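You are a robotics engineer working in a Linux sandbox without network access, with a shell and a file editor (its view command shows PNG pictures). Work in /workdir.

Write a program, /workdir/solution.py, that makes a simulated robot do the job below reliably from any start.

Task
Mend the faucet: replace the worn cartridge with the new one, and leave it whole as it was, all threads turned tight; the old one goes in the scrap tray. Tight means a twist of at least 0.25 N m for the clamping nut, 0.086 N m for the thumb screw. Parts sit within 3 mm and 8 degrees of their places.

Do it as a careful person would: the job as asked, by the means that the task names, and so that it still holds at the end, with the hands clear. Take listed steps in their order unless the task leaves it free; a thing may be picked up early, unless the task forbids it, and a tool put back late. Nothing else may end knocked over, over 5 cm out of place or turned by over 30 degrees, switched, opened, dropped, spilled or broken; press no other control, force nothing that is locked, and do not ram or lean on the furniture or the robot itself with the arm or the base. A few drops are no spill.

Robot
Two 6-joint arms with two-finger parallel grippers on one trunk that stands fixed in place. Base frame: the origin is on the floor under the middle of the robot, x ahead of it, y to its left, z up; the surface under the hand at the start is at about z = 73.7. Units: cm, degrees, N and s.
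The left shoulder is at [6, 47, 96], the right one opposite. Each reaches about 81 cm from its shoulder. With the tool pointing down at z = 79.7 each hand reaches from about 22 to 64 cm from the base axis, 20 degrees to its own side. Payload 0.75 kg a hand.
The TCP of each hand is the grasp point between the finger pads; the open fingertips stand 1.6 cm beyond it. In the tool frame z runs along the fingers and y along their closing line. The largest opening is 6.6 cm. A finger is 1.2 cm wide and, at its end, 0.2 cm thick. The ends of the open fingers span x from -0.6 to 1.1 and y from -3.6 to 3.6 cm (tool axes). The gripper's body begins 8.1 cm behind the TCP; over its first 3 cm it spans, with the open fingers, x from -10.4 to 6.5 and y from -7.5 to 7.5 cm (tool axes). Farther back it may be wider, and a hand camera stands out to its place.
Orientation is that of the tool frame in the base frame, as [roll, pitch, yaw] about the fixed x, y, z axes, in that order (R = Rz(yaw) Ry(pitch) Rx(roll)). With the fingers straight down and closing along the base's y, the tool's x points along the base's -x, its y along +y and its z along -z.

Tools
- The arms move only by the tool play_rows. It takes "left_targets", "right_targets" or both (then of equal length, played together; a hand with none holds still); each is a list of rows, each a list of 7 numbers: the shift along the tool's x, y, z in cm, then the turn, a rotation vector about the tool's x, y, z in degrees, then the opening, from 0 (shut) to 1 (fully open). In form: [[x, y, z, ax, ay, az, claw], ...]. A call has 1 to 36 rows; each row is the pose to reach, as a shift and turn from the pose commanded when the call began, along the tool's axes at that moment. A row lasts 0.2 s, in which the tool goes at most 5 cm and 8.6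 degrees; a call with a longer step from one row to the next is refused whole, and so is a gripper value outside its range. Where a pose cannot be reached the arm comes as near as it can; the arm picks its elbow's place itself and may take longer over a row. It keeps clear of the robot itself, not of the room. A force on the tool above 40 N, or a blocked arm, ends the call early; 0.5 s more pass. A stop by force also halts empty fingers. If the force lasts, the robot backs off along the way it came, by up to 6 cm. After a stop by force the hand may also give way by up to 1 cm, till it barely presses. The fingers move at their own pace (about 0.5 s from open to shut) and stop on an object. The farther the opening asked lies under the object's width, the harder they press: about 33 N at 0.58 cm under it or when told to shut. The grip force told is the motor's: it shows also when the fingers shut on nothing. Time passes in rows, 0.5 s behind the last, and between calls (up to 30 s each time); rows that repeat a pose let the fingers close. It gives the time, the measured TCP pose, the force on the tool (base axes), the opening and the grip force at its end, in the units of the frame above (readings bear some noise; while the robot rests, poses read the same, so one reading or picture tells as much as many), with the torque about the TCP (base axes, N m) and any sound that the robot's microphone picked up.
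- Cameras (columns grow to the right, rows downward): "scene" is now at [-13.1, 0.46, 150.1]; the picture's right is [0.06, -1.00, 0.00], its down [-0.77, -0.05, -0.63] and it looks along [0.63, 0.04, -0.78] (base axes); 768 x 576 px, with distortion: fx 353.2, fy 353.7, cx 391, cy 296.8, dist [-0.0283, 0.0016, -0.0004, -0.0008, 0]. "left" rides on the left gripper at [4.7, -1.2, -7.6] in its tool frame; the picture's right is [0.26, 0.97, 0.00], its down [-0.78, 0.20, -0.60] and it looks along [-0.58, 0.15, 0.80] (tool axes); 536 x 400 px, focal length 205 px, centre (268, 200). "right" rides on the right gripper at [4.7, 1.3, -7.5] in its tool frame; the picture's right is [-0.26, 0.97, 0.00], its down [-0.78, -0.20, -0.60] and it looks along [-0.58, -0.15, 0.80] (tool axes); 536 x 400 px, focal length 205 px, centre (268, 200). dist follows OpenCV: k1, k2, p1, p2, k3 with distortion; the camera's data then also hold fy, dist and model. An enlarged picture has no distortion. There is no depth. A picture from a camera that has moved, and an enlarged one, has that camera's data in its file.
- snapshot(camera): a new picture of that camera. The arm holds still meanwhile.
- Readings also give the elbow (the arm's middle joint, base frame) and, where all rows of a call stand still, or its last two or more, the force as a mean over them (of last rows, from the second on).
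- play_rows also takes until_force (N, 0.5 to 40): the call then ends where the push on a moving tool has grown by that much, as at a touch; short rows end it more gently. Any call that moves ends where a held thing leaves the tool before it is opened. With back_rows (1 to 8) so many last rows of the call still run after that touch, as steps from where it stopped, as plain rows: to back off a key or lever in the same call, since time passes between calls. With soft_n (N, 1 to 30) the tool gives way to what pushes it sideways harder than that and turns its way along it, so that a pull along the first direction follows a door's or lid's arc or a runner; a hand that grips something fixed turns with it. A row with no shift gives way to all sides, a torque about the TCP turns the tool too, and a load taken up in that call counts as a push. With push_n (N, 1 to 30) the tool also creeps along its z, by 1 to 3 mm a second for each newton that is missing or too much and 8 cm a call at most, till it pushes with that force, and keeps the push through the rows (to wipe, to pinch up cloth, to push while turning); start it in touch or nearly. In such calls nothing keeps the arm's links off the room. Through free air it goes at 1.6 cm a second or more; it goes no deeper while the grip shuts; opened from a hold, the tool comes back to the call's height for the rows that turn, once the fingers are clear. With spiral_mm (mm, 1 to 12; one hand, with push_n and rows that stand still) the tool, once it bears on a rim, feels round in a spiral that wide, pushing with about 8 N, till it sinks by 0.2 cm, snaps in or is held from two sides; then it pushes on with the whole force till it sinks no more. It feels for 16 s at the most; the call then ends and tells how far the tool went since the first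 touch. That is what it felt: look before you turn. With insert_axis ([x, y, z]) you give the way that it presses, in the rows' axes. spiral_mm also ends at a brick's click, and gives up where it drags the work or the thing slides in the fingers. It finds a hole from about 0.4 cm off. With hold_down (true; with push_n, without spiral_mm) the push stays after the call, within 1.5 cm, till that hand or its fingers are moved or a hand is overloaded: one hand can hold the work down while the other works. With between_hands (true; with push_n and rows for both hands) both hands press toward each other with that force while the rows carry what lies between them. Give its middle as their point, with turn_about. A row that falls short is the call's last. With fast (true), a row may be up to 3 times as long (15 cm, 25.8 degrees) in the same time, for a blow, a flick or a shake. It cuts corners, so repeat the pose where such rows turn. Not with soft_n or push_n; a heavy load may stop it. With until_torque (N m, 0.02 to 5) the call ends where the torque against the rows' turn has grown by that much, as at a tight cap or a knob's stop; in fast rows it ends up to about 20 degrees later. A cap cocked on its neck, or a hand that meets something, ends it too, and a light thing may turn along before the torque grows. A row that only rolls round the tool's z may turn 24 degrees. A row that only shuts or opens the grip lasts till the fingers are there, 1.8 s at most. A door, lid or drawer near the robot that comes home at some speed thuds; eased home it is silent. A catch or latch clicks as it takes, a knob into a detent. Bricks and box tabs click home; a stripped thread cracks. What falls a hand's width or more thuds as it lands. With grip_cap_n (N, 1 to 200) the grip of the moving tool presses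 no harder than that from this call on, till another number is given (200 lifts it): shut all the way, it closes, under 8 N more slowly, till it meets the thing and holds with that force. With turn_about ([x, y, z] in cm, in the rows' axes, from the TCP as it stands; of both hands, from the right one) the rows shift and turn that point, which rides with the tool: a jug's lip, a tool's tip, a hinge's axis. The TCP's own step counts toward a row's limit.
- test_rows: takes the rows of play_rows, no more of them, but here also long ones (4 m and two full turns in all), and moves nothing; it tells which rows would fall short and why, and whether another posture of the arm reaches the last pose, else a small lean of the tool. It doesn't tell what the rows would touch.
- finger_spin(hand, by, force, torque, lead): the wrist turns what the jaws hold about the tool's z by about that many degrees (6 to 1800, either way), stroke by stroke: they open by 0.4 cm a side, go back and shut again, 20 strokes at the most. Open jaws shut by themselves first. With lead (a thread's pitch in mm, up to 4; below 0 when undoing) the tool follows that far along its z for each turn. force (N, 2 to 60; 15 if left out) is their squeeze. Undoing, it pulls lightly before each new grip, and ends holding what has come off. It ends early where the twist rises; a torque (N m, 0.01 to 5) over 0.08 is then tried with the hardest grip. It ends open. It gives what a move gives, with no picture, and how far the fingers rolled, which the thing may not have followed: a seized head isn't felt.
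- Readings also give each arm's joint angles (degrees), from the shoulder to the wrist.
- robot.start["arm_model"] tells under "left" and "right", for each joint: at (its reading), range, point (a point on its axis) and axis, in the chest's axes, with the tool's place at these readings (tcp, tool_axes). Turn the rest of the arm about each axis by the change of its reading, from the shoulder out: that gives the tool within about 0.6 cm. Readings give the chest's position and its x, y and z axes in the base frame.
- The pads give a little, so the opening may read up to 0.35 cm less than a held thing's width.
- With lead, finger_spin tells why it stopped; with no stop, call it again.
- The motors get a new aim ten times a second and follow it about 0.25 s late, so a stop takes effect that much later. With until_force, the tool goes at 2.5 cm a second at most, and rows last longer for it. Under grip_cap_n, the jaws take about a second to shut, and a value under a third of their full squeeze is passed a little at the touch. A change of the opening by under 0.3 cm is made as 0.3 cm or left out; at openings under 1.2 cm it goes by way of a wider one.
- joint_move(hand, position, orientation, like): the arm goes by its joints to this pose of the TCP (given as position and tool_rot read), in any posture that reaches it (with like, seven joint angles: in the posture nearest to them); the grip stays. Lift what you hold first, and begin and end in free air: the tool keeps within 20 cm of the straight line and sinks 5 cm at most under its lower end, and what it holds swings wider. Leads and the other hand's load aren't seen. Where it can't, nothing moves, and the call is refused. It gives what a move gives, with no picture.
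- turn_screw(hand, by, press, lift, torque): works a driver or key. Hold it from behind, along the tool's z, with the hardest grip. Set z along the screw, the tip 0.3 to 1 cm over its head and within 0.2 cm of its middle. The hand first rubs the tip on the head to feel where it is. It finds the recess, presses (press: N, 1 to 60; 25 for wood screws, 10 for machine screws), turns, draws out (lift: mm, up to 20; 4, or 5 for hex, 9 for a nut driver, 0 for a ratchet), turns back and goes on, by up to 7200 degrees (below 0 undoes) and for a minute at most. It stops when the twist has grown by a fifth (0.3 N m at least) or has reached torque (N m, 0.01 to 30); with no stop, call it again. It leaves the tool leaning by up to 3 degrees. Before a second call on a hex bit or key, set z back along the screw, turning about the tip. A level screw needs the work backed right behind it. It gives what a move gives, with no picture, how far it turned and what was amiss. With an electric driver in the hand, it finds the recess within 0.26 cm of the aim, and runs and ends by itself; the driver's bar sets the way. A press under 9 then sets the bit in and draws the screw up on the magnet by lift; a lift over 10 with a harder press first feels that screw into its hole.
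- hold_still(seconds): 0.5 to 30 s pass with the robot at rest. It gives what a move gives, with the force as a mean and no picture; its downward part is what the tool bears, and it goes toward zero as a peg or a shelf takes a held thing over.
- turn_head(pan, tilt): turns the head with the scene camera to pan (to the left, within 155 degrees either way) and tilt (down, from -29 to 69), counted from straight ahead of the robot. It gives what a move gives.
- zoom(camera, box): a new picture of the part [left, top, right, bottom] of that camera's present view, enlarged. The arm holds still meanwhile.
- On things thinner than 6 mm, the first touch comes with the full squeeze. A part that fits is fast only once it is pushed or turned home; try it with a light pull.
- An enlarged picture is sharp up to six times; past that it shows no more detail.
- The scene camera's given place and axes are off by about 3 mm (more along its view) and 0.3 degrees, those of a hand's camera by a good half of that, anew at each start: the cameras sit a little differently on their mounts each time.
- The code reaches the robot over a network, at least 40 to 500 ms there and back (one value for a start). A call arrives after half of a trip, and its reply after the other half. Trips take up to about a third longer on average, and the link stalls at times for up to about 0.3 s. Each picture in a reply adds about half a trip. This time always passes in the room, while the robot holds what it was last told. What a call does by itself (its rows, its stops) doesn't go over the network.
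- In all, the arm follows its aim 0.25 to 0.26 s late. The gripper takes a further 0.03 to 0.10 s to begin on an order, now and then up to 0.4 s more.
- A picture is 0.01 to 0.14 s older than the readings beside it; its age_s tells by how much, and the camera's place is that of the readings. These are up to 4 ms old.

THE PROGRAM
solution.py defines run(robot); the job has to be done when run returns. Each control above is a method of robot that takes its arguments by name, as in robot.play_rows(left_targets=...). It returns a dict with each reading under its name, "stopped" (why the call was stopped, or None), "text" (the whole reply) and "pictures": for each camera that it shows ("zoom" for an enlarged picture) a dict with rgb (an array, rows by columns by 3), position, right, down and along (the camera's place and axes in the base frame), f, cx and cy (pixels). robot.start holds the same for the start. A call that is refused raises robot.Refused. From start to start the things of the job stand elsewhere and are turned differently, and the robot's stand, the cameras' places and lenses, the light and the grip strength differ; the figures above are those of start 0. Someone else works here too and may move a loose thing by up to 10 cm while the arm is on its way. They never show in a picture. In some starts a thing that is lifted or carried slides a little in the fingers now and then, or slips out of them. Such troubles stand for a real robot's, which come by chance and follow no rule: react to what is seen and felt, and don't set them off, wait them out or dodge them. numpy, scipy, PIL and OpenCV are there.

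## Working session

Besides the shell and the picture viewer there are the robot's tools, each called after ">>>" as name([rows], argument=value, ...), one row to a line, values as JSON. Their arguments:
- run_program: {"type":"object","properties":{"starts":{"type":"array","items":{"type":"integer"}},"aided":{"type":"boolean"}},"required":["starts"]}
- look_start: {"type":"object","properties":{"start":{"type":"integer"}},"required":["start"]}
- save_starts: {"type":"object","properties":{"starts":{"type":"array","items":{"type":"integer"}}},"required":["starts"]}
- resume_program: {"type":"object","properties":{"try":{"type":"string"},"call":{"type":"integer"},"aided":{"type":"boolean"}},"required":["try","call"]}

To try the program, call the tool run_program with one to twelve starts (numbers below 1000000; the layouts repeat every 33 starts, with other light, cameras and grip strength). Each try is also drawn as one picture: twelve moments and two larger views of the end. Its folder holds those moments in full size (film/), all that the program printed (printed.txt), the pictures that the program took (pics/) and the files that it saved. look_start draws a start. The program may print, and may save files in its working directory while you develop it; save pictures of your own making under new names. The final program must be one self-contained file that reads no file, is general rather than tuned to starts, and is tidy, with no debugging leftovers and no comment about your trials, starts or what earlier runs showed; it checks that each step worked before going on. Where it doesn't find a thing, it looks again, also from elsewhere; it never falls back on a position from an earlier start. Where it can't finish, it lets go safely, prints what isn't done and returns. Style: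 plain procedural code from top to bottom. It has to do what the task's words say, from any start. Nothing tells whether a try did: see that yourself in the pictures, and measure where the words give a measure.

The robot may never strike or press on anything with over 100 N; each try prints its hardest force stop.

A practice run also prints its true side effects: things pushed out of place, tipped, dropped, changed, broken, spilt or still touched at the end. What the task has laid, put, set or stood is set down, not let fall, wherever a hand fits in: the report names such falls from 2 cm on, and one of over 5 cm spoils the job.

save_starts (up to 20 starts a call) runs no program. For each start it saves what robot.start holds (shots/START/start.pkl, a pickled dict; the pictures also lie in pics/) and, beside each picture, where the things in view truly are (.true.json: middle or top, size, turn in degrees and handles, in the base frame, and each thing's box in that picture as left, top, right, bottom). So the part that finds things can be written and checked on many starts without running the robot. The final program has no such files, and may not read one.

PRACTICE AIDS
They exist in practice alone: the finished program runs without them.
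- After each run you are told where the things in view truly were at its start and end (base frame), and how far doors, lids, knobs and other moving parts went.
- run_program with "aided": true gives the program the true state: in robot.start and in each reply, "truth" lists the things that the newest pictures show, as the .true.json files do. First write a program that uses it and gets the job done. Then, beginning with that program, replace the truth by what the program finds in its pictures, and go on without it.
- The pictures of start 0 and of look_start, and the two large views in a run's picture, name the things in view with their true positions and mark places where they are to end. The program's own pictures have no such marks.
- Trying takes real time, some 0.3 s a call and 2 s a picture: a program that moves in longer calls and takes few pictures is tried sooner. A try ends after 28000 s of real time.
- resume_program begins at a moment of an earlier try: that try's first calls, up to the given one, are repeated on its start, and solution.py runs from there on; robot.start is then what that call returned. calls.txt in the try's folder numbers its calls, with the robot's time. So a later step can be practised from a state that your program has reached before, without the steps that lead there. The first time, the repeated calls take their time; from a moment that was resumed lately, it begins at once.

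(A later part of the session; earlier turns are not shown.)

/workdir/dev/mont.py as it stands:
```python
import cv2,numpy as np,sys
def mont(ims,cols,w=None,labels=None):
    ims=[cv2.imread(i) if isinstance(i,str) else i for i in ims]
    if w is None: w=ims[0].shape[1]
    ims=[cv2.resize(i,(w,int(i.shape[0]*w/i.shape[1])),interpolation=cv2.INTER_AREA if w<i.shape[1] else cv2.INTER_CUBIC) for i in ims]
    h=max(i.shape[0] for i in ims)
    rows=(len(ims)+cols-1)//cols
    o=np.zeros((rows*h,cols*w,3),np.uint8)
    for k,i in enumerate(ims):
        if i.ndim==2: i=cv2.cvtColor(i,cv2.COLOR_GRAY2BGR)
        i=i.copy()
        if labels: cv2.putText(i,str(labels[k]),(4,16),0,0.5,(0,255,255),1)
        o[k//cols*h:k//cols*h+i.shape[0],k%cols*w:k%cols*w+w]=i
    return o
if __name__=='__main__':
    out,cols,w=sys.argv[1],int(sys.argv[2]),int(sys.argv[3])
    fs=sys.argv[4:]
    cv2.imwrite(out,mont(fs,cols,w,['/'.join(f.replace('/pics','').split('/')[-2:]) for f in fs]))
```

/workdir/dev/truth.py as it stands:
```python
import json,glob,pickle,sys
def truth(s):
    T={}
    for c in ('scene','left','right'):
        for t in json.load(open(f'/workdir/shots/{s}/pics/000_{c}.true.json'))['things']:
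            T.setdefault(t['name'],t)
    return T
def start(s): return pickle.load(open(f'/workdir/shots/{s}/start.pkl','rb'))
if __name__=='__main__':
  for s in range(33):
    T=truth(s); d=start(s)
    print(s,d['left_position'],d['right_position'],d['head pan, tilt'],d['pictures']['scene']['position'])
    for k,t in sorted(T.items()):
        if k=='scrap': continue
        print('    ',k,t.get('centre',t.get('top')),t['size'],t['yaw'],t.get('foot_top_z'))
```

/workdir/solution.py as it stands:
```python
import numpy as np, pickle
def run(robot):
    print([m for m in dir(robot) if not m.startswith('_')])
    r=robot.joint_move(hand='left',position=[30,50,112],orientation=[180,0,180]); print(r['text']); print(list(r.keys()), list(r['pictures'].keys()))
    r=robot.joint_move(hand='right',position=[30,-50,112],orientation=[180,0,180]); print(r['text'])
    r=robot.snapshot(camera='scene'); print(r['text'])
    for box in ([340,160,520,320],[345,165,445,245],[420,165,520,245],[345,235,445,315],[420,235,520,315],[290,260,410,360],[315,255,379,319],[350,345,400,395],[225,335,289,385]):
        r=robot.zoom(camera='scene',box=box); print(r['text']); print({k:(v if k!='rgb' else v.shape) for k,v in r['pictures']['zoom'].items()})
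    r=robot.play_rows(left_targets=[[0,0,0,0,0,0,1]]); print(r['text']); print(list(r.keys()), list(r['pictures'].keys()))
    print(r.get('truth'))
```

```bash
cd /workdir && cat > dev/t1.py <<'E'
import sys; sys.path.insert(0,'dev')
from truth import *
import numpy as np
for s in list(range(33))+[33,37,70,36,1000,5003]:
    T=truth(s); d=start(s)
    f=np.array(T['thumb screw']['centre']); c=np.array(T['new cartridge']['centre']); yaw=np.radians(T['thumb screw']['yaw']+90)
    R=np.array([[np.cos(yaw),-np.sin(yaw)],[np.sin(yaw),np.cos(yaw)]])
    b=f[:2]+R@[-15,20]
    t=np.array(T['scrap tray']['centre']) if 'scrap tray' in T else np.full(3,np.nan)
    L=np.array([6,47]);Rr=np.array([6,-47])
    n=lambda p:'%.0f/%.0f'%(np.linalg.norm(p[:2]-L),np.linalg.norm(p[:2]-Rr))
    print(s,s%33,'f',f,T['thumb screw']['yaw'],n(f),'c',c[:2],n(c),np.round(R.T@(c-f)[:2]),'t',n(t),np.round(R.T@(t-f)[:2]),'b',b.round(1),n(b),'f',d['pictures']['scene']['f'],d['pictures']['left']['f'],d['pictures']['right']['f'])
E
python3 dev/t1.py
```

```text
0 0 f [38.8 14.  93.4] -96.0 47/69 c [24.6  6.8] 44/57 [-13.  -9.] t 64/46 [ -3. -25.] b [26.  35.5] 23/85 f 353.2 204.6 204.6
1 1 f [38.6 15.8 93.8] -90.0 45/71 c [30.9 -7. ] 59/47 [ -8. -23.] t 70/43 [ -2. -32.] b [23.6 35.8] 21/85 f 325.1 204.6 204.6
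2 2 f [40.4  8.  93.3] -92.0 52/65 c [33.4 -5.7] 59/50 [ -7. -14.] t 69/54 [  6. -18.] b [26.1 28.5] 27/78 f 348.9 204.6 204.6
3 3 f [39.1 16.3 92.9] -47.0 45/71 c [27.  -1.5] 53/50 [-21.  -5.] t nan/nan [nan nan] b [14.5 20.7] 28/68 f 338.9 204.6 204.6
4 4 f [46.5 -2.  93. ] -126.0 64/61 c [ 43.4 -14.9] 72/49 [  5. -12.] t 74/33 [ -2. -28.] b [46.1 23. ] 47/81 f 393.7 204.6 204.6
5 5 f [45.  15.3 94.2] -80.0 50/74 c [42.1 -5.9] 64/55 [ -7. -20.] t 77/53 [ -2. -32.] b [26.8 32.4] 25/82 f 336.3 204.6 204.6
6 6 f [46.2 10.2 92.8] -104.0 55/70 c [40.  -0.8] 59/57 [ -3. -12.] t 67/43 [ -6. -26.] b [36.5 33.2] 33/86 f 370.7 204.6 204.6
7 7 f [38.2 19.1 93.1] -87.0 43/74 c [34.1  4.7] 51/59 [ -5. -14.] t 68/47 [ -2. -32.] b [22.2 38.3] 18/87 f 427.2 204.6 204.6
8 8 f [41.7 14.5 94.6] -95.0 48/71 c [46.6 -4. ] 65/59 [  6. -18.] t 71/43 [ -2. -32.] b [28.5 35.7] 25/86 f 372.4 204.6 204.6
9 9 f [41.4 15.1 93.1] -87.0 48/71 c [41.6  0.9] 58/60 [ -1. -14.] t 73/46 [ -2. -32.] b [25.4 34.3] 23/84 f 409.7 204.6 204.6
10 10 f [42.5  4.5 93.5] -102.0 56/63 c [ 32.3 -13.7] 66/42 [ -6. -20.] t 79/35 [ -2. -32.] b [32.  27.2] 33/79 f 322.7 204.6 204.6
11 11 f [40.5 12.6 94.6] -89.0 49/69 c [43.6 -4.9] 64/56 [  3. -18.] t 74/43 [ -2. -32.] b [25.2 32.3] 24/82 f 323.0 204.6 204.6
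12 12 f [48.2 19.3 94.5] -92.0 50/79 c [47.5 -0.9] 63/62 [  0. -20.] t 71/52 [ -2. -32.] b [33.9 39.8] 29/91 f 331.5 204.6 204.6
13 13 f [37.9 13.3 93.2] -94.0 46/68 c [36.1  0.1] 56/56 [ -1. -13.] t 71/40 [ -2. -32.] b [24.3 34.3] 22/83 f 387.0 204.6 204.6
14 14 f [48.9 17.7 92.9] -100.0 52/78 c [31.8  7.9] 47/61 [-15. -13.] t 65/60 [  1. -21.] b [37.6 40. ] 32/93 f 404.0 204.6 204.6
15 15 f [42.  14.4 93.8] -76.0 49/71 c [47.4  0. ] 63/63 [  2. -15.] t 72/50 [ -5. -28.] b [22.6 30.2] 24/79 f 386.0 204.6 204.6
16 16 f [45.8 15.7 93.3] -101.0 51/74 c [31.7 16.3] 40/68 [-14.  -2.] t 66/59 [  5. -20.] b [34.9 38.2] 30/90 f 321.7 204.6 204.6
17 17 f [43.7 14.1 93.9] -90.0 50/72 c [29.7  4.7] 48/57 [-14.  -9.] t 74/46 [ -2. -32.] b [28.7 34.1] 26/84 f 326.6 204.6 204.6
18 18 f [41.5 19.4 93.7] -92.0 45/75 c [27.  10.7] 42/61 [-14.  -9.] t nan/nan [nan nan] b [27.2 39.9] 22/89 f 418.8 204.6 204.6
19 19 f [38.4  9.9 92.9] -85.0 49/65 c [32.5 -6.6] 60/48 [ -7. -16.] t 77/42 [ -2. -32.] b [21.7 28.5] 24/77 f 405.4 204.6 204.6
20 20 f [43.4 25.5 93.4] -90.0 43/82 c [54.  12.5] 59/76 [ 11. -13.] t 60/55 [ -5. -28.] b [28.4 45.5] 22/95 f 334.0 204.6 204.6
21 21 f [42.5  7.2 94. ] -87.0 54/65 c [25.8 -5.5] 56/46 [-17. -12.] t 70/52 [  1. -19.] b [26.5 26.4] 29/76 f 395.9 204.6 204.6
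22 22 f [40.4 15.3 94.4] -86.0 47/71 c [40.2 -7.1] 64/53 [ -2. -22.] t 73/46 [ -2. -32.] b [24.  34.2] 22/83 f 335.4 204.6 204.6
23 23 f [39.  26.3 94.4] -80.0 39/80 c [34.2 12.5] 45/66 [ -7. -13.] t nan/nan [nan nan] b [20.8 43.4] 15/92 f 405.2 204.6 204.6
24 24 f [40.4 10.2 94.2] -82.0 50/67 c [34.2 -6.4] 60/49 [ -8. -16.] t 78/45 [ -2. -32.] b [22.8 27.9] 25/77 f 317.7 204.6 204.6
25 25 f [39.6 16.8 93.3] -91.0 45/72 c [22.5  9.4] 41/59 [-17.  -8.] t 69/45 [ -2. -32.] b [25.  37.1] 21/86 f 380.9 204.6 204.6
26 26 f [37.8 23.4 94.5] -83.0 40/77 c [31.4  3. ] 51/56 [ -9. -19.] t nan/nan [nan nan] b [20.5 41.4] 16/90 f 339.5 204.6 204.6
27 27 f [40.1 12.2 92.9] -56.0 49/68 c [ 43.1 -11.7] 69/51 [-11. -21.] t nan/nan [nan nan] b [16.5 20.4] 29/68 f 354.4 204.6 204.6
28 28 f [37.1 29.4 94.2] -84.0 36/82 c [28.8 14.8] 39/66 [-10. -14.] t nan/nan [nan nan] b [20.1 47.7] 14/96 f 353.1 204.6 204.6
29 29 f [44.1 15.6 94.1] -80.0 49/73 c [43.4 -1.6] 61/59 [ -4. -17.] t 76/52 [ -2. -32.] b [25.9 32.7] 24/82 f 365.2 204.6 204.6
30 30 f [36.4 21.9 94.2] -88.0 39/75 c [31.3  4.4] 50/57 [ -6. -17.] t nan/nan [nan nan] b [20.7 41.4] 16/90 f 327.9 204.6 204.6
31 31 f [38.9  9.3 93.4] -99.0 50/65 c [25.9  0.2] 51/51 [-11. -11.] t 74/36 [ -2. -32.] b [27.2 31.4] 26/81 f 364.5 204.6 204.6
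32 32 f [41.1 12.9 93.6] -96.0 49/69 c [44.  -3.5] 63/58 [  5. -16.] t 67/41 [ -7. -29.] b [28.3 34.4] 26/84 f 331.9 204.6 204.6
33 0 f [38.8 14.  94.6] -96.0 47/69 c [24.6  6.8] 44/57 [-13.  -9.] t 64/46 [ -3. -25.] b [26.  35.5] 23/85 f 428.0 204.6 204.6
37 4 f [34.2 31.5 93.3] -81.0 32/83 c [41.3 20.2] 44/76 [  5. -12.] t nan/nan [nan nan] b [16.3 48.9] 10/96 f 403.6 204.6 204.6
70 4 f [46.5 -2.  94.1] -126.0 64/61 c [ 43.5 -14.9] 72/49 [  5. -12.] t 74/33 [ -2. -28.] b [46.1 23. ] 47/81 f 351.6 204.6 204.6
36 3 f [45.1  8.7 93.7] -92.0 55/68 c [24.   4.7] 46/55 [-21.  -5.] t 79/43 [ -2. -32.] b [30.8 29.2] 31/80 f 386.9 204.6 204.6
1000 10 f [42.5  4.5 92.8] -102.0 56/63 c [ 32.3 -13.7] 66/42 [ -6. -20.] t 79/35 [ -2. -32.] b [32.  27.2] 33/79 f 384.4 204.6 204.6
5003 20 f [43.4 25.5 93.5] -90.0 43/82 c [54.  12.5] 59/76 [ 11. -13.] t nan/nan [nan nan] b [28.4 45.5] 22/95 f 422.1 204.6 204.6
```

>>> save_starts(starts=[34,35,38,39,40,41,42,43,44,45,46,47,48,49,50,51,52,53,54,55])

```text
shots/34: start.pkl, pics/000_scene.true.json, pics/000_right.true.json, pics/000_left.true.json
shots/35: start.pkl, pics/000_scene.true.json, pics/000_right.true.json, pics/000_left.true.json
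shots/38: start.pkl, pics/000_scene.true.json, pics/000_right.true.json, pics/000_left.true.json
shots/39: start.pkl, pics/000_scene.true.json, pics/000_right.true.json, pics/000_left.true.json
shots/40: start.pkl, pics/000_scene.true.json, pics/000_right.true.json, pics/000_left.true.json
shots/41: start.pkl, pics/000_scene.true.json, pics/000_right.true.json, pics/000_left.true.json
shots/42: start.pkl, pics/000_scene.true.json, pics/000_right.true.json, pics/000_left.true.json
shots/43: start.pkl, pics/000_scene.true.json, pics/000_right.true.json, pics/000_left.true.json
shots/44: start.pkl, pics/000_scene.true.json, pics/000_right.true.json, pics/000_left.true.json
shots/45: start.pkl, pics/000_scene.true.json, pics/000_right.true.json, pics/000_left.true.json
shots/46: start.pkl, pics/000_scene.true.json, pics/000_right.true.json, pics/000_left.true.json
shots/47: start.pkl, pics/000_scene.true.json, pics/000_right.true.json, pics/000_left.true.json
shots/48: start.pkl, pics/000_scene.true.json, pics/000_right.true.json, pics/000_left.true.json
shots/49: start.pkl, pics/000_scene.true.json, pics/000_right.true.json, pics/000_left.true.json
shots/50: start.pkl, pics/000_scene.true.json, pics/000_right.true.json, pics/000_left.true.json
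shots/51: start.pkl, pics/000_scene.true.json, pics/000_right.true.json, pics/000_left.true.json
shots/52: start.pkl, pics/000_scene.true.json, pics/000_right.true.json, pics/000_left.true.json
shots/53: start.pkl, pics/000_scene.true.json, pics/000_right.true.json, pics/000_left.true.json
shots/54: start.pkl, pics/000_scene.true.json, pics/000_right.true.json, pics/000_left.true.json
shots/55: start.pkl, pics/000_scene.true.json, pics/000_right.true.json, pics/000_left.true.json
```

>>> save_starts(starts=[56,57,58,59,60,61,62,63,64,65,69,102,103,135,136,169,202,93,126,159])

```text
shots/56: start.pkl, pics/000_scene.true.json, pics/000_right.true.json, pics/000_left.true.json
shots/57: start.pkl, pics/000_scene.true.json, pics/000_right.true.json, pics/000_left.true.json
shots/58: start.pkl, pics/000_scene.true.json, pics/000_right.true.json, pics/000_left.true.json
shots/59: start.pkl, pics/000_scene.true.json, pics/000_right.true.json, pics/000_left.true.json
shots/60: start.pkl, pics/000_scene.true.json, pics/000_right.true.json, pics/000_left.true.json
shots/61: start.pkl, pics/000_scene.true.json, pics/000_right.true.json, pics/000_left.true.json
shots/62: start.pkl, pics/000_scene.true.json, pics/000_right.true.json, pics/000_left.true.json
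shots/63: start.pkl, pics/000_scene.true.json, pics/000_right.true.json, pics/000_left.true.json
shots/64: start.pkl, pics/000_scene.true.json, pics/000_right.true.json, pics/000_left.true.json
shots/65: start.pkl, pics/000_scene.true.json, pics/000_right.true.json, pics/000_left.true.json
shots/69: start.pkl, pics/000_scene.true.json, pics/000_right.true.json, pics/000_left.true.json
shots/102: start.pkl, pics/000_scene.true.json, pics/000_right.true.json, pics/000_left.true.json
shots/103: start.pkl, pics/000_scene.true.json, pics/000_right.true.json, pics/000_left.true.json
shots/135: start.pkl, pics/000_scene.true.json, pics/000_right.true.json, pics/000_left.true.json
shots/136: start.pkl, pics/000_scene.true.json, pics/000_right.true.json, pics/000_left.true.json
shots/169: start.pkl, pics/000_scene.true.json, pics/000_right.true.json, pics/000_left.true.json
shots/202: start.pkl, pics/000_scene.true.json, pics/000_right.true.json, pics/000_left.true.json
shots/93: start.pkl, pics/000_scene.true.json, pics/000_right.true.json, pics/000_left.true.json
shots/126: start.pkl, pics/000_scene.true.json, pics/000_right.true.json, pics/000_left.true.json
shots/159: start.pkl, pics/000_scene.true.json, pics/000_right.true.json, pics/000_left.true.json
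```

```bash
cd /workdir && cat > dev/t1.py <<'E'
import sys,os; sys.path.insert(0,'dev')
from truth import *
import numpy as np
seen={}
for s in sorted(map(int,os.listdir('shots')),key=lambda s:(s%33,s)):
    T=truth(s)
    if 'thumb screw' not in T or 'new cartridge' not in T: print(s,'missing',list(T)); continue
    f=np.array(T['thumb screw']['centre']); c=np.array(T['new cartridge']['centre']); yaw=np.radians(T['thumb screw']['yaw']+90)
    R=np.array([[np.cos(yaw),-np.sin(yaw)],[np.sin(yaw),np.cos(yaw)]])
    b=f[:2]+R@[-15,20]
    L=np.array([6,47]);Rr=np.array([6,-47])
    n=lambda p:'%.0f/%.0f'%(np.linalg.norm(p[:2]-L),np.linalg.norm(p[:2]-Rr))
    key=(s%33,round(f[0]),round(f[1]))
    seen.setdefault(key,[' '.join(map(str,[f[:2],T['thumb screw']['yaw'],n(f),'c',c[:2],n(c),'b',b.round(1),n(b)]))]).append(s)
from collections import Counter
cn=Counter(k[0] for k in seen)
for k,v in seen.items():
    if cn[k[0]]>1: print(k[0],v)
E
python3 dev/t1.py
```

```text
1 ['[38.6 15.8] -90.0 45/71 c [30.9 -7. ] 59/47 b [23.6 35.8] 21/85', 1]
1 ['[43.6 10.8] -90.0 52/69 c [ 35.8 -12. ] 66/46 b [28.6 30.8] 28/81', 34]
3 ['[39.1 16.3] -47.0 45/71 c [27.  -1.5] 53/50 b [14.5 20.7] 28/68', 3, 135]
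3 ['[45.1  8.7] -92.0 55/68 c [24.   4.7] 46/55 b [30.8 29.2] 31/80', 36, 69, 102]
4 ['[46.5 -2. ] -126.0 64/61 c [ 43.4 -14.9] 72/49 b [46.1 23. ] 47/81', 4, 70, 103, 136, 169, 202]
4 ['[34.2 31.5] -81.0 32/83 c [41.3 20.2] 44/76 b [16.3 48.9] 10/96', 37]
6 ['[46.2 10.2] -104.0 55/70 c [40.  -0.8] 59/57 b [36.5 33.2] 33/86', 6]
6 ['[45.   5.4] -104.0 57/65 c [38.8 -5.7] 62/53 b [35.3 28.4] 35/81', 39]
13 ['[37.9 13.3] -94.0 46/68 c [36.1  0.1] 56/56 b [24.3 34.3] 22/83', 13]
13 ['[42.6  8. ] -94.0 53/66 c [40.7 -5.2] 63/54 b [29. 29.] 29/79', 46]
15 ['[42.  14.4] -76.0 49/71 c [47.4  0. ] 63/63 b [22.6 30.2] 24/79', 15]
15 ['[55.3  6.3] -121.0 64/73 c [48.9 -7.7] 70/58 b [52.7 31.2] 49/91', 48]
19 ['[38.4  9.9] -85.0 49/65 c [32.5 -6.6] 60/48 b [21.7 28.5] 24/77', 19]
19 ['[43.9  5.3] -85.0 56/65 c [ 37.9 -11.1] 66/48 b [27.2 23.9] 31/74', 52]
21 ['[42.5  7.2] -87.0 54/65 c [25.8 -5.5] 56/46 b [26.5 26.4] 29/76', 21]
21 ['[42.3 12.2] -87.0 50/69 c [25.5 -0.5] 51/50 b [26.3 31.4] 26/81', 54]
25 ['[39.6 16.8] -91.0 45/72 c [22.5  9.4] 41/59 b [25.  37.1] 21/86', 25]
25 ['[54.2 -2.2] -136.0 69/66 c [36.9  4.7] 52/60 b [58.2 22.5] 58/87', 58]
27 ['[40.1 12.2] -56.0 49/68 c [ 43.1 -11.7] 69/51 b [16.5 20.4] 29/68', 27]
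27 ['[42.6  9.7] -101.0 52/67 c [27.9 -9.3] 60/44 b [31.7 32.2] 30/83', 60, 93, 126, 159]
31 ['[38.9  9.3] -99.0 50/65 c [25.9  0.2] 51/51 b [27.2 31.4] 26/81', 31]
31 ['[43.   3.6] -99.0 57/63 c [30.1 -5.5] 58/48 b [31.3 25.7] 33/77', 64]
```

```bash
cd /workdir && cat > dev/lib0.py <<'E'
import numpy as np, cv2, pickle, time
from scipy.spatial.transform import Rotation as Rot
np.set_printoptions(precision=2,suppress=True,linewidth=200)
S={}
LOG=[]
def init(robot):
    S['robot']=robot; S['last']=robot.start; S['claw']={h:(1.0 if robot.start[h+'_grip_width']>6.4 else robot.start[h+'_grip_width']/6.6) for h in('left','right')}
    LOG.clear()
def call(name,**kw):
    r=getattr(S['robot'],name)(**kw)
    if 'left_position' in r: S['last']=r
    LOG.append((name,kw,{k:v for k,v in r.items() if k!='pictures'},{c:{k:v for k,v in p.items() if k!='rgb'} for c,p in r.get('pictures',{}).items()}))
    return r
def save(): pickle.dump(LOG,open('log.pkl','wb'))
def pose(h,r=None):
    r=r or S['last']
    return np.array(r[h+'_position'],float),Rot.from_euler('xyz',r[h+'_tool_rot'],degrees=True).as_matrix()
def down(yaw): return Rot.from_euler('xyz',[180,0,180+yaw],degrees=True).as_matrix()
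def rv(R): return Rot.from_matrix(R).as_rotvec(degrees=True)
def rm(v): return Rot.from_rotvec(v,degrees=True).as_matrix()
def step(h,dp=(0,0,0),dw=(0,0,0),claw=None,speed=3.,hold=0,n=None,**kw):
    p,R=pose(h)
    if claw is not None: S['claw'][h]=claw
    d=R.T@np.array(dp,float); w=R.T@np.array(dw,float)
    n=n or int(max(1,np.ceil(np.linalg.norm(d)/speed),np.ceil(np.linalg.norm(w)/8)))
    rows=[[*(d*k/n),*(w*k/n),S['claw'][h]] for k in range(1,n+1)]
    rows+= [rows[-1]]*hold
    return call('play_rows',**{h+'_targets':[[float(x) for x in r] for r in rows]},**kw)
def goto(h,p,R,it=1,**kw):
    for i in range(it):
        p0,R0=pose(h)
        r=step(h,np.array(p)-p0,rv(R@R0.T),**kw)
    return r
def thing(name,r=None):
    for t in (r or S['last']).get('truth',[]):
        if t['name']==name: return t
def proj(c,P):
    d=np.array(P)-c['position']; z=d@c['along']
    return np.array([c['cx']+c['f']*(d@c['right'])/z,c['cy']+c.get('fy',c['f'])*(d@c['down'])/z])
def zoom_at(cam,c,P,k=6):
    u=proj(c,P); H,W=c['rgb'].shape[:2]; w,h=W/k/2,H/k/2
    u=np.clip(u,[w,h],[W-w,H-h])
    return call('zoom',camera=cam,box=[int(round(x)) for x in (u[0]-w,u[1]-h,u[0]+w,u[1]+h)])
def show(h,tag=''):
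    r=S['last']; p,R=pose(h)
    extra=[l for l in r['text'].split('\n') if not l.startswith(('t:','left_','right_','chest','head pan','left joints','right joints'))]
    print(len(LOG),tag,'t',r['t'],p,rv(R@down(0).T),'F',r.get(h+'_mean force',r[h+'_force']),'T',r[h+'_torque'],'w',r[h+'_grip_width'],r[h+'_grasp_force'],r['stopped'] or '',extra or '')
def tr(*names,r=None):
    for n in names:
        t=thing(n,r)
        if t: print('     true',n,t['centre'],t.get('yaw'),t.get('tilt'),t.get('foot_top_z'),t.get('size'))
def run(robot):
    init(robot)
    try: main(robot)
    finally: save()
E
cat > dev/e1.py <<'E'
def main(robot):
    f=np.array(thing('thumb screw')['centre'])
    call('joint_move',hand='right',position=[30,-40,112],orientation=[180,0,180])
    sc=call('snapshot',camera='scene')['pictures']['scene']
    for z in (12,5):
        tgt=f+[0,0,z]
        for i in range(4):
            goto('left',tgt,down(0)); show('left',str(tgt))
        c=call('snapshot',camera='left')['pictures']['left']
        zoom_at('left',c,f,3)
        zoom_at('scene',sc,f+[0,0,3],5)
    for d in ([.1,0,0],[.1,0,0],[.1,0,0],[-.1,0,0],[-.1,0,0],[-.1,0,0],[-.1,0,0],[-.1,0,0],[0,.1,0],[0,.1,0],[0,.1,0],[0,-.1,0],[0,-.1,0],[0,-.1,0],[0,-.1,0],[0,0,.1],[0,0,.1],[0,0,.1],[0,0,-.1],[0,0,-.1],[0,0,-.1],[0,0,-.1],[0,0,0],[0,0,0]):
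        r=step('left',d); show('left',str(d)); print('    ',r['left_joint angles'])
    call('hold_still',seconds=5); show('left')
    call('hold_still',seconds=5); show('left')
    step('left',claw=0.35); show('left')
    c=call('snapshot',camera='left')['pictures']['left']
    zoom_at('left',c,pose('left')[0],3)
    zoom_at('scene',sc,f+[0,0,3],5)
    step('left',claw=0.); show('left')
    c=call('snapshot',camera='left')['pictures']['left']
    zoom_at('left',c,pose('left')[0],3)
    zoom_at('scene',sc,f+[0,0,3],5)
E
cat dev/lib0.py dev/e1.py > solution.py
```

```text
(no output)
```

>>> run_program(starts=[0], aided=true)

```text
start 0: the program ran to its end; ended at 46 s after 50 calls; force stops 0; side effects: none; picture: runs/007_start0/film.png
truly, at the start (base frame, cm): new cartridge middle [24.6, 6.8, 77.0], turned -55.0 degrees; faucet lever middle [35.5, 14.4, 92.4], turned -96.0 degrees; dome shroud middle [38.8, 14.0, 88.8], turned -96.0 degrees; thumb screw middle [38.8, 14.0, 93.4], turned -96.0 degrees; scrap top [33.6, -10.4, 74.1], turned 138.0 degrees; scrap tray middle [33.6, -10.4, 75.1], turned 138.0 degrees; leaflet middle [58.4, -4.1, 86.9], turned -107.0 degrees; drilled block middle [26.0, 35.5, 74.8], turned -96.0 degrees
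truly, at the end (base frame, cm): new cartridge middle [24.6, 6.8, 77.0], turned -55.0 degrees; faucet lever middle [35.5, 14.4, 92.4], turned -96.0 degrees; dome shroud middle [38.8, 14.0, 88.8], turned -96.0 degrees; thumb screw middle [38.8, 14.0, 93.4], turned -96.0 degrees; scrap top [33.6, -10.4, 74.1], turned 138.0 degrees; leaflet middle [58.4, -4.1, 86.9], turned -107.0 degrees; scrap tray middle [33.6, -10.4, 75.1], turned 138.0 degrees; drilled block middle [26.0, 35.5, 74.8], turned -96.0 degrees; dehumidifier switch middle [39.9, -47.4, 72.9], turned to -0.0 degrees (shut 0.0, open 50.0)
truly, parts that move: dehumidifier switch turns from 0 (shut) to 50 (open) degrees: -0 at the start, -0 to -0 on the way, -0 at the end
21.3 [38.63 13.8  98.89] [-0.6 -0.5  0.1] F [12.9, -13.7, 3.3] T [0.18, 0.27, -0.02] w 6.59 0.1  
     [45.5, 21.2, 0.0, 74.5, 0.1, 83.5, 45.5]
29 [0, -0.1, 0] t 22.2 [38.63 13.8  98.88] [-0.6 -0.5  0.1] F [8.9, -8.9, 0.4] T [0.04, 0.16, -0.02] w 6.59 0.1  
     [45.5, 21.2, 0.0, 74.5, 0.1, 83.5, 45.5]
30 [0, -0.1, 0] t 23.0 [38.62 13.79 98.88] [-0.6 -0.5  0.2] F [4.9, -4.7, -0.8] T [-0.05, 0.05, -0.03] w 6.59 0.0  
     [45.5, 21.2, 0.0, 74.5, 0.1, 83.5, 45.6]
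31 [0, -0.1, 0] t 23.8 [38.65 13.79 98.92] [-0.7 -0.6  0.2] F [-0.7, 3.6, -5.2] T [-0.22, -0.09, -0.02] w 6.59 0.1  
     [45.5, 21.2, 0.0, 74.4, 0.1, 83.5, 45.6]
32 [0, 0, 0.1] t 24.7 [38.68 13.76 98.97] [-0.7 -0.6  0.2] F [-2.7, 2.5, -4.5] T [-0.27, -0.16, -0.02] w 6.59 0.2  
     [45.5, 21.2, 0.0, 74.3, 0.1, 83.5, 45.6]
33 [0, 0, 0.1] t 25.5 [38.58 13.69 99.05] [-0.7 -0.6  0.2] F [-1.6, 1.9, -5.3] T [-0.32, -0.17, -0.01] w 6.59 0.1  
     [45.6, 21.2, 0.0, 74.1, 0.1, 83.7, 45.7]
34 [0, 0, 0.1] t 26.3 [38.58 13.7  99.11] [-0.7 -0.6  0.2] F [-2.0, 2.6, -5.5] T [-0.32, -0.16, 0.02] w 6.59 0.0  
     [45.6, 21.2, 0.0, 74.0, 0.1, 83.9, 45.7]
35 [0, 0, -0.1] t 27.2 [38.58 13.7  99.11] [-0.7 -0.6  0.2] F [2.3, -2.1, -1.7] T [-0.02, 0.1, 0.0] w 6.59 0.0  
     [45.6, 21.2, 0.0, 74.0, 0.1, 83.9, 45.7]
36 [0, 0, -0.1] t 28.0 [38.58 13.7  99.11] [-0.7 -0.6  0.2] F [1.8, -1.6, -2.1] T [0.0, 0.13, 0.04] w 6.59 0.0  
     [45.6, 21.2, 0.0, 74.0, 0.1, 83.9, 45.7]
37 [0, 0, -0.1] t 28.8 [38.58 13.69 99.11] [-0.7 -0.6  0.2] F [4.0, -4.8, -0.6] T [0.19, 0.27, -0.01] w 6.59 0.1  
     [45.6, 21.2, 0.0, 74.0, 0.1, 83.9, 45.7]
38 [0, 0, -0.1] t 29.7 [38.6  13.67 99.11] [-0.8 -0.7  0.2] F [2.5, -2.8, 0.6] T [0.17, 0.27, -0.01] w 6.59 0.0  
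     [45.6, 21.2, 0.0, 74.0, 0.1, 83.8, 45.7]
39 [0, 0, 0] t 30.5 [38.6  13.67 99.11] [-0.8 -0.7  0.2] F [2.08, -2.6, -0.12] T [0.21, 0.3, 0.02] w 6.59 0.1  
     [45.6, 21.2, 0.0, 74.0, 0.1, 83.8, 45.7]
40 [0, 0, 0] t 31.3 [38.6  13.67 99.11] [-0.8 -0.7  0.2] F [2.45, -2.45, -0.47] T [0.22, 0.31, -0.01] w 6.59 0.1  
     [45.6, 21.2, 0.0, 74.0, 0.1, 83.8, 45.7]
41  t 37.0 [38.6  13.67 99.11] [-0.8 -0.7  0.2] F [2.61, -2.55, -0.12] T [0.19, 0.27, -0.01] w 6.59 0.0  
42  t 42.6 [38.6  13.67 99.11] [-0.8 -0.7  0.2] F [2.67, -2.56, -0.3] T [0.21, 0.29, 0.01] w 6.59 0.0  
43  t 44.1 [38.7  13.58 99.1 ] [-1.1  -1.    0.19] F [7.28, -7.17, 2.53] T [0.19, 0.27, -0.03] w 2.31 0.1  
47  t 45.8 [38.69 13.59 99.1 ] [-1.   -1.    0.19] F [3.42, -3.18, -0.46] T [-0.29, -0.23, 0.02] w 0.0 25.0
```

```bash
cd /workdir && head -40 runs/007_start0/printed.txt; cd runs/007_start0/pics; ls *.png; cd /workdir; python3 dev/mont.py tmp/a.png 3 560 $(ls runs/007_start0/pics/*.png | tail -12)
```

```text
3 [ 38.8  14.  105.4] t 3.9 [ 38.44  14.24 105.41] [ 0.6  0.4 -0.1] F [-10.0, 8.8, -5.3] T [0.2, 0.32, 0.01] w 6.59 0.1  
4 [ 38.8  14.  105.4] t 4.7 [ 38.94  13.99 105.47] [ 0.1  0.1 -0. ] F [-9.8, 10.8, -5.8] T [0.29, 0.16, -0.01] w 6.59 0.1  
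5 [ 38.8  14.  105.4] t 5.5 [ 39.04  13.76 105.26] [-0.5 -0.2 -0. ] F [6.9, -7.4, 6.0] T [0.3, 0.16, 0.04] w 6.59 0.0  
6 [ 38.8  14.  105.4] t 6.4 [ 39.04  13.92 105.06] [ 0.  -0.2  0.1] F [7.3, -6.3, 2.1] T [-0.29, -0.17, -0.02] w 6.59 0.1  
10 [38.8 14.  98.4] t 8.2 [38.75 14.17 98.08] [ 0.6  0.5 -0. ] F [11.5, -11.8, 2.7] T [0.13, 0.24, 0.0] w 6.59 0.0  
11 [38.8 14.  98.4] t 9.1 [38.71 14.14 98.01] [ 0.5  0.5 -0. ] F [2.5, -1.3, -4.7] T [0.11, -0.03, 0.0] w 6.59 0.0  
12 [38.8 14.  98.4] t 9.9 [38.76 14.1  98.21] [0.2 0.3 0.1] F [3.4, -2.4, -5.7] T [0.13, 0.05, 0.0] w 6.59 0.1  
13 [38.8 14.  98.4] t 10.7 [38.73 14.05 98.4 ] [-0.   0.2  0.1] F [2.6, -3.3, -4.0] T [0.28, 0.15, -0.05] w 6.59 0.1  
17 [0.1, 0, 0] t 12.2 [38.85 13.94 98.63] [-0.3 -0.1  0.2] F [0.6, 0.1, -4.1] T [0.12, 0.18, -0.05] w 6.59 0.1  
     [45.1, 21.8, 0.0, 74.0, 0.2, 83.9, 45.2]
18 [0.1, 0, 0] t 13.0 [38.87 13.89 98.7 ] [-0.4 -0.2  0.2] F [0.2, 0.2, -4.5] T [0.1, 0.23, -0.01] w 6.59 0.2  
     [45.1, 21.8, 0.0, 73.9, 0.1, 83.9, 45.3]
19 [0.1, 0, 0] t 13.8 [38.93 13.87 98.78] [-0.5 -0.3  0.2] F [-2.0, 0.9, -4.8] T [0.08, 0.17, 0.01] w 6.59 0.0  
     [45.1, 21.8, 0.0, 73.8, 0.1, 83.9, 45.3]
20 [-0.1, 0, 0] t 14.7 [38.93 13.87 98.78] [-0.5 -0.3  0.2] F [1.4, -0.3, -2.0] T [0.22, 0.3, -0.03] w 6.59 0.2  
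     [45.1, 21.8, 0.0, 73.8, 0.1, 83.9, 45.3]
21 [-0.1, 0, 0] t 15.5 [38.94 13.84 98.78] [-0.5 -0.4  0.2] F [5.5, -3.5, -1.0] T [0.15, 0.28, -0.03] w 6.59 0.1  
     [45.1, 21.8, 0.0, 73.8, 0.1, 83.9, 45.3]
22 [-0.1, 0, 0] t 16.4 [38.88 13.75 98.75] [-0.5 -0.4  0.2] F [6.7, -6.9, -0.6] T [0.15, 0.31, 0.02] w 6.59 0.1  
     [45.3, 21.8, 0.0, 73.8, 0.1, 83.8, 45.4]
23 [-0.1, 0, 0] t 17.2 [38.86 13.68 98.78] [-0.6 -0.5  0.2] F [12.8, -12.5, 2.0] T [0.19, 0.3, -0.01] w 6.59 0.1  
     [45.4, 21.8, 0.0, 73.7, 0.1, 83.7, 45.5]
24 [-0.1, 0, 0] t 18.0 [38.81 13.67 98.78] [-0.6 -0.5  0.2] F [13.2, -12.5, 3.1] T [0.16, 0.31, -0.03] w 6.59 0.0  
     [45.4, 21.7, 0.0, 73.9, 0.1, 83.7, 45.5]
25 [0, 0.1, 0] t 18.9 [38.68 13.74 98.78] [-0.6 -0.5  0.2] F [13.1, -12.7, 1.9] T [0.22, 0.3, 0.03] w 6.59 0.0  
     [45.5, 21.4, 0.0, 74.3, 0.1, 83.5, 45.6]
26 [0, 0.1, 0] t 19.7 [38.65 13.76 98.8 ] [-0.6 -0.5  0.2] F [12.6, -13.0, 1.5] T [0.19, 0.3, 0.01] w 6.59 0.0  
     [45.5, 21.4, 0.0, 74.3, 0.1, 83.5, 45.6]
27 [0, 0.1, 0] t 20.5 [38.64 13.78 98.85] [-0.6 -0.5  0.1] F [12.7, -13.4, 2.6] T [0.17, 0.3, 0.04] w 6.59 0.0  
     [45.5, 21.3, 0.0, 74.4, 0.1, 83.5, 45.5]
28 [0, -0.1, 0] t 21.3 [38.63 13.8  98.89] [-0.6 -0.5  0.1] F [12.9, -13.7, 3.3] T [0.18, 0.27, -0.02] w 6.59 0.1  
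     [45.5, 21.2, 0.0, 74.5, 0.1, 83.5, 45.5]
29 [0, -0.1, 0] t 22.2 [38.63 13.8  98.88] [-0.6 -0.5  0.1] F [8.9, -8.9, 0.4] T [0.04, 0.16, -0.02] w 6.59 0.1  
     [45.5, 21.2, 0.0, 74.5, 0.1, 83.5, 45.5]
30 [0, -0.1, 0] t 23.0 [38.62 13.79 98.88] [-0.6 -0.5  0.2] F [4.9, -4.7, -0.8] T [-0.05, 0.05, -0.03] w 6.59 0.0  
     [45.5, 21.2, 0.0, 74.5, 0.1, 83.5, 45.6]
31 [0, -0.1, 0] t 23.8 [38.65 13.79 98.92] [-0.7 -0.6  0.2] F [-0.7, 3.6, -5.2] T [-0.22, -0.09, -0.02] w 6.59 0.1  
     [45.5, 21.2, 0.0, 74.4, 0.1, 83.5, 45.6]
32 [0, 0, 0.1] t 24.7 [38.68 13.76 98.97] [-0.7 -0.6  0.2] F [-2.7, 2.5, -4.5] T [-0.27, -0.16, -0.02] w 6.59 0.2  
     [45.5, 21.2, 0.0, 74.3, 0.1, 83.5, 45.6]
000_left.png
000_right.png
000_scene.png
002_scene.png
007_left.png
008_zoom.png
009_zoom.png
015_left.png
016_zoom.png
017_zoom.png
051_left.png
052_zoom.png
053_zoom.png
055_left.png
056_zoom.png
057_zoom.png
```

View /workdir/tmp/a.png

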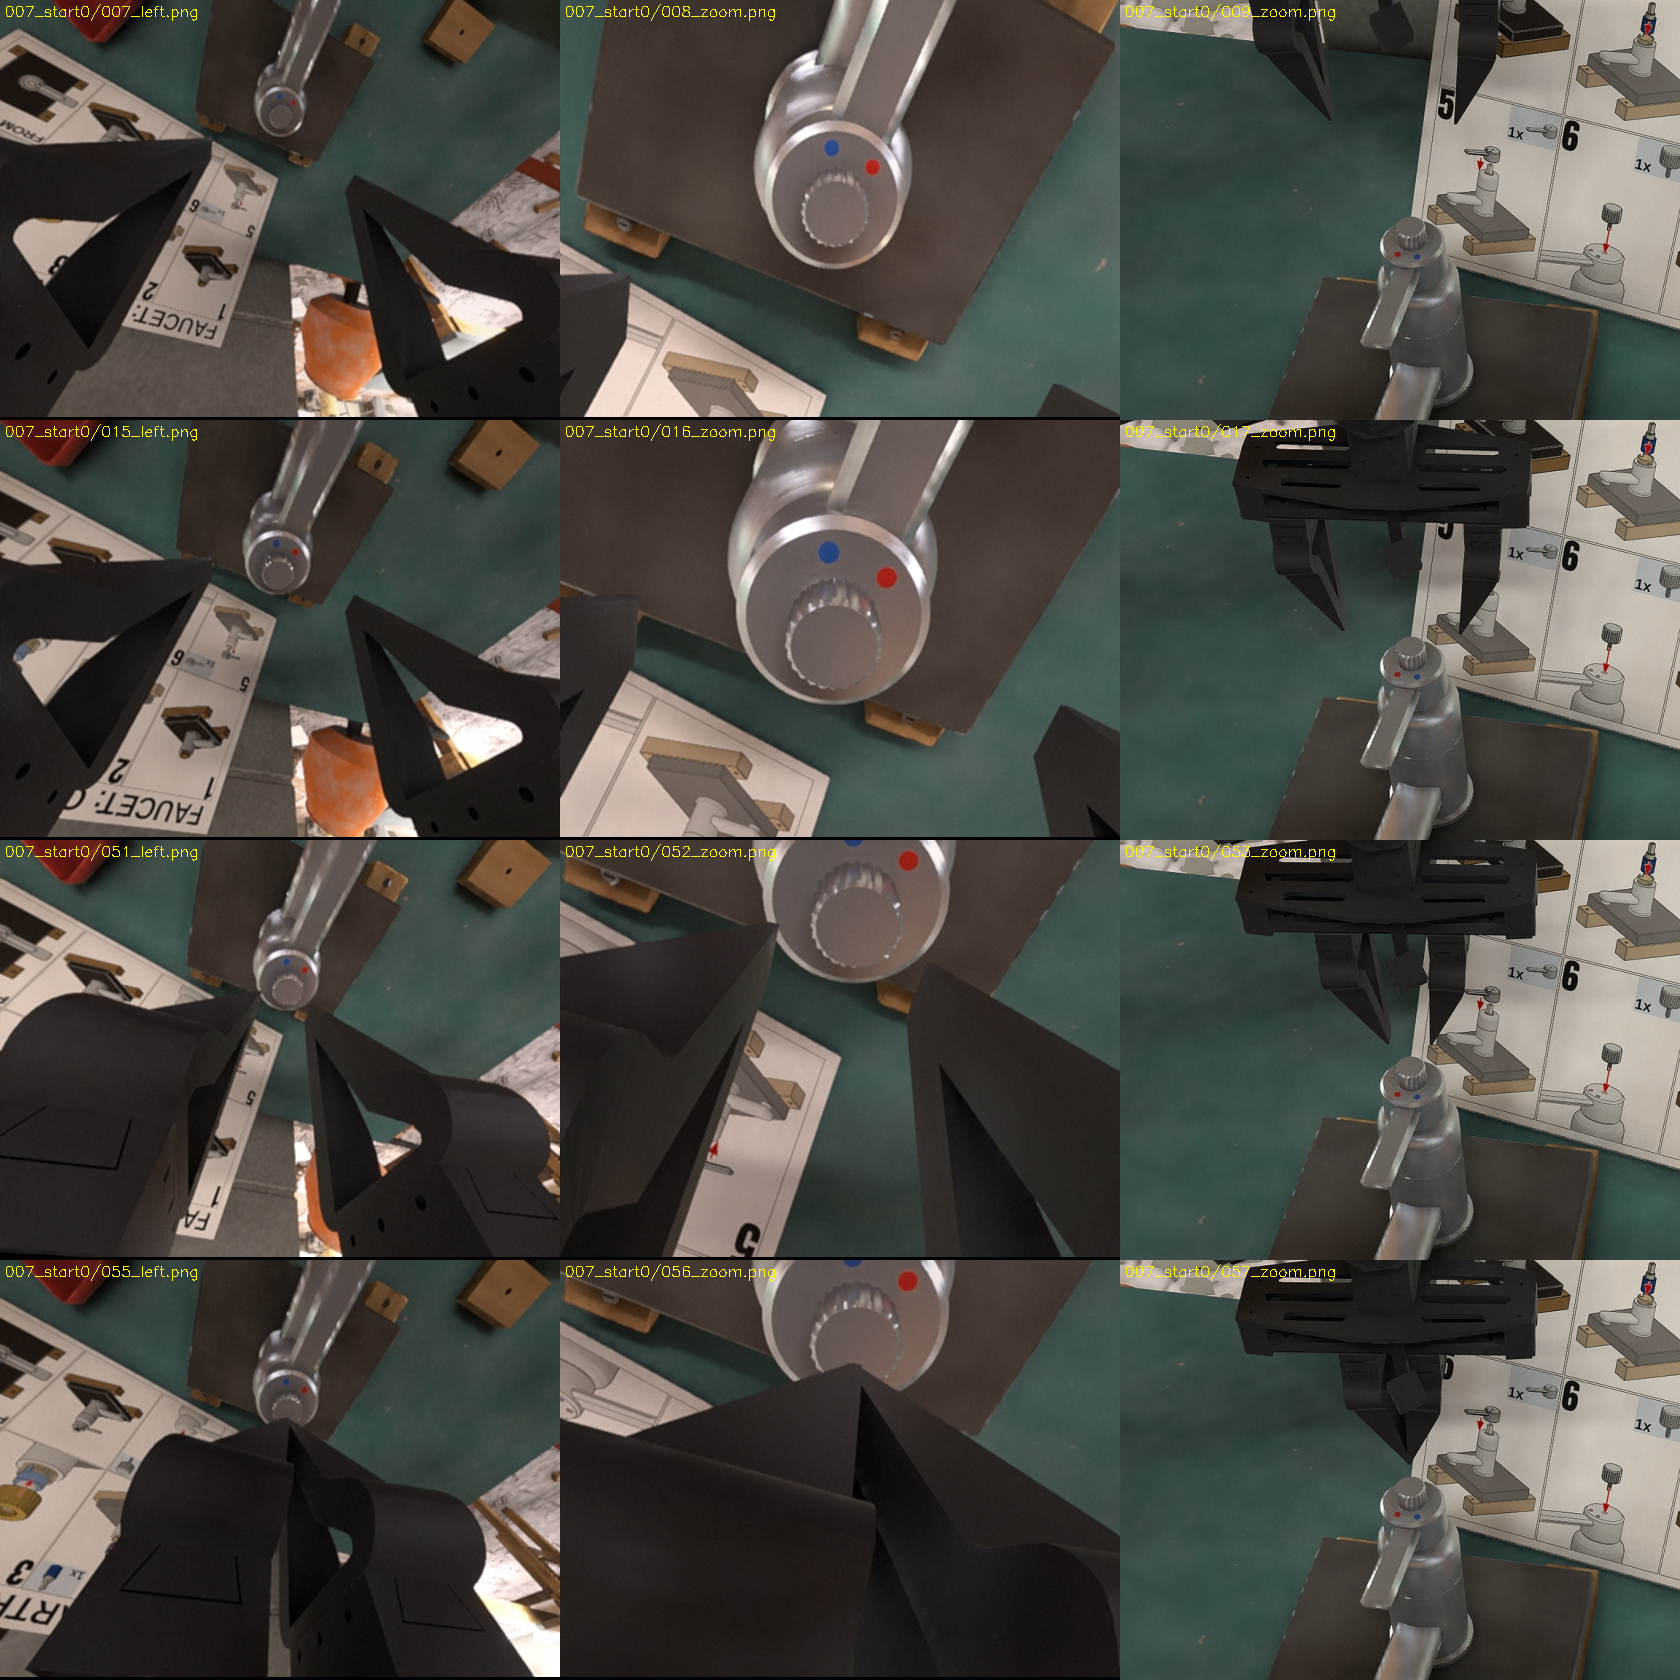

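```bash
cd /workdir && cat > dev/e2.py <<'E'
def main(robot):
    f=np.array(thing('thumb screw')['centre'])
    call('joint_move',hand='right',position=[30,-40,112],orientation=[180,0,180])
    sc=call('snapshot',camera='scene')['pictures']['scene']
    tgt=f+[0,0,6]
    goto('left',tgt,down(-6),it=2,claw=0.6); show('left',str(tgt))
    tgt=f+[0,0,2.0]
    goto('left',tgt,down(-6),it=2,speed=1); show('left',str(tgt))
    c=call('snapshot',camera='left')['pictures']['left']
    zoom_at('left',c,f+[0,0,1],3)
    zoom_at('scene',sc,f+[0,0,0],6)
    for i in range(6):
        r=call('finger_spin',hand='left',by=-360,lead=-0.8,force=15); show('left','spin'); tr('thumb screw','faucet lever')
        if i==0: print(r['text'])
        zoom_at('left',c,f+[0,0,1],3)
        zoom_at('scene',sc,f+[0,0,0],6)
        if r['left_grasp_force']>3: break
E
cat dev/lib0.py dev/e2.py > solution.py
```

```text
(no output)
```

>>> run_program(starts=[0], aided=true)

```text
start 0: the program ran to its end; ended at 61 s after 12 calls; force stops 0; side effects: tp screw is still touched; picture: runs/008_start0/film.png
truly, at the start (base frame, cm): new cartridge middle [24.6, 6.8, 77.0], turned -55.0 degrees; faucet lever middle [35.5, 14.4, 92.4], turned -96.0 degrees; dome shroud middle [38.8, 14.0, 88.8], turned -96.0 degrees; thumb screw middle [38.8, 14.0, 93.4], turned -96.0 degrees; scrap top [33.6, -10.4, 74.1], turned 138.0 degrees; scrap tray middle [33.6, -10.4, 75.1], turned 138.0 degrees; leaflet middle [58.4, -4.1, 86.9], turned -107.0 degrees; drilled block middle [26.0, 35.5, 74.8], turned -96.0 degrees
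truly, at the end (base frame, cm): new cartridge middle [24.6, 6.8, 77.0], turned -55.0 degrees; faucet lever middle [35.5, 14.3, 92.4], turned -94.0 degrees; dome shroud middle [38.8, 14.0, 88.8], turned -96.0 degrees; thumb screw middle [38.8, 14.0, 93.4], turned -10.0 degrees; scrap top [33.6, -10.4, 74.1], turned 138.0 degrees; leaflet middle [58.4, -4.1, 86.9], turned -107.0 degrees; drilled block middle [26.0, 35.5, 74.8], turned -96.0 degrees; scrap tray middle [33.6, -10.4, 75.1], turned 138.0 degrees; dehumidifier switch middle [39.9, -47.4, 72.9], turned to -0.0 degrees (shut 0.0, open 50.0)
truly, parts that move: dehumidifier switch turns from 0 (shut) to 50 (open) degrees: -0 at the start, -0 to -0 on the way, -0 at the end
4 [38.8 14.  99.4] t 5.1 [38.91 13.94 99.35] [-0.11 -0.09 -6.  ] F [-8.8, 9.9, -3.4] T [0.12, 0.23, 0.0] w 3.99 0.1  
6 [38.8 14.  95.4] t 7.5 [39.   13.9  95.38] [-0.12 -0.39 -5.6 ] F [0.8, 0.1, 3.1] T [-0.21, -0.17, -0.01] w 3.99 0.1  
10 spin t 60.1 [38.72 13.82 95.33] [ 0.1   0.38 81.8 ] F [0.1, 0.1, 0.1] T [-0.32, -0.21, -0.01] w 1.68 12.0 the arm has no room for the strokes ['fingers rolled: -114.0', 'strokes: 6', 'stopped: the arm has no room for the strokes']
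     true thumb screw [38.8, 14.0, 93.4] -10.0 0 [92.1, 94.6] [1.8, 1.8, 2.5]
     true faucet lever [35.5, 14.3, 92.4] -94.0 0 [90.8, 94.0] [3.8, 10.4, 3.1]
t: 60.1
left_position: [38.72, 13.82, 95.33]
left_tool_rot: [179.7, -0.2, -98.2]
left_force: [0.1, 0.1, 0.1]
left_torque: [-0.32, -0.21, -0.01]
left_grip_width: 1.68
left_grasp_force: 12.0
left_joint angles: [45.2, 23.1, 0.0, 78.3, 0.4, 78.7, 126.9]
left_elbow: [18.11, 34.78, 121.3]
right_position: [30.11, -39.86, 111.59]
right_tool_rot: [-179.8, -1.0, 179.9]
right_force: [3.9, 1.1, 2.7]
right_torque: [-0.12, 0.24, -0.01]
right_grip_width: 6.59
right_grasp_force: 0.1
right_joint angles: [16.4, -18.8, 0.0, 98.7, 0.1, 101.2, 16.4]
right_elbow: [2.11, -48.09, 126.29]
chest position: [-0.01, -0.01, 96.0]
chest axes: [[1.0, 0.0, -0.0001], [0.0, 1.0, 0.0001], [0.0001, -0.0001, 1.0]]
head pan, tilt: [3.5, 50.9]
fingers rolled: -114.0
strokes: 6
stopped: the arm has no room for the strokes
```

```bash
cd /workdir && python3 dev/mont.py tmp/a.png 2 600 $(ls runs/008_start0/pics/*.png | tail -4)
```

```text
(no output)
```

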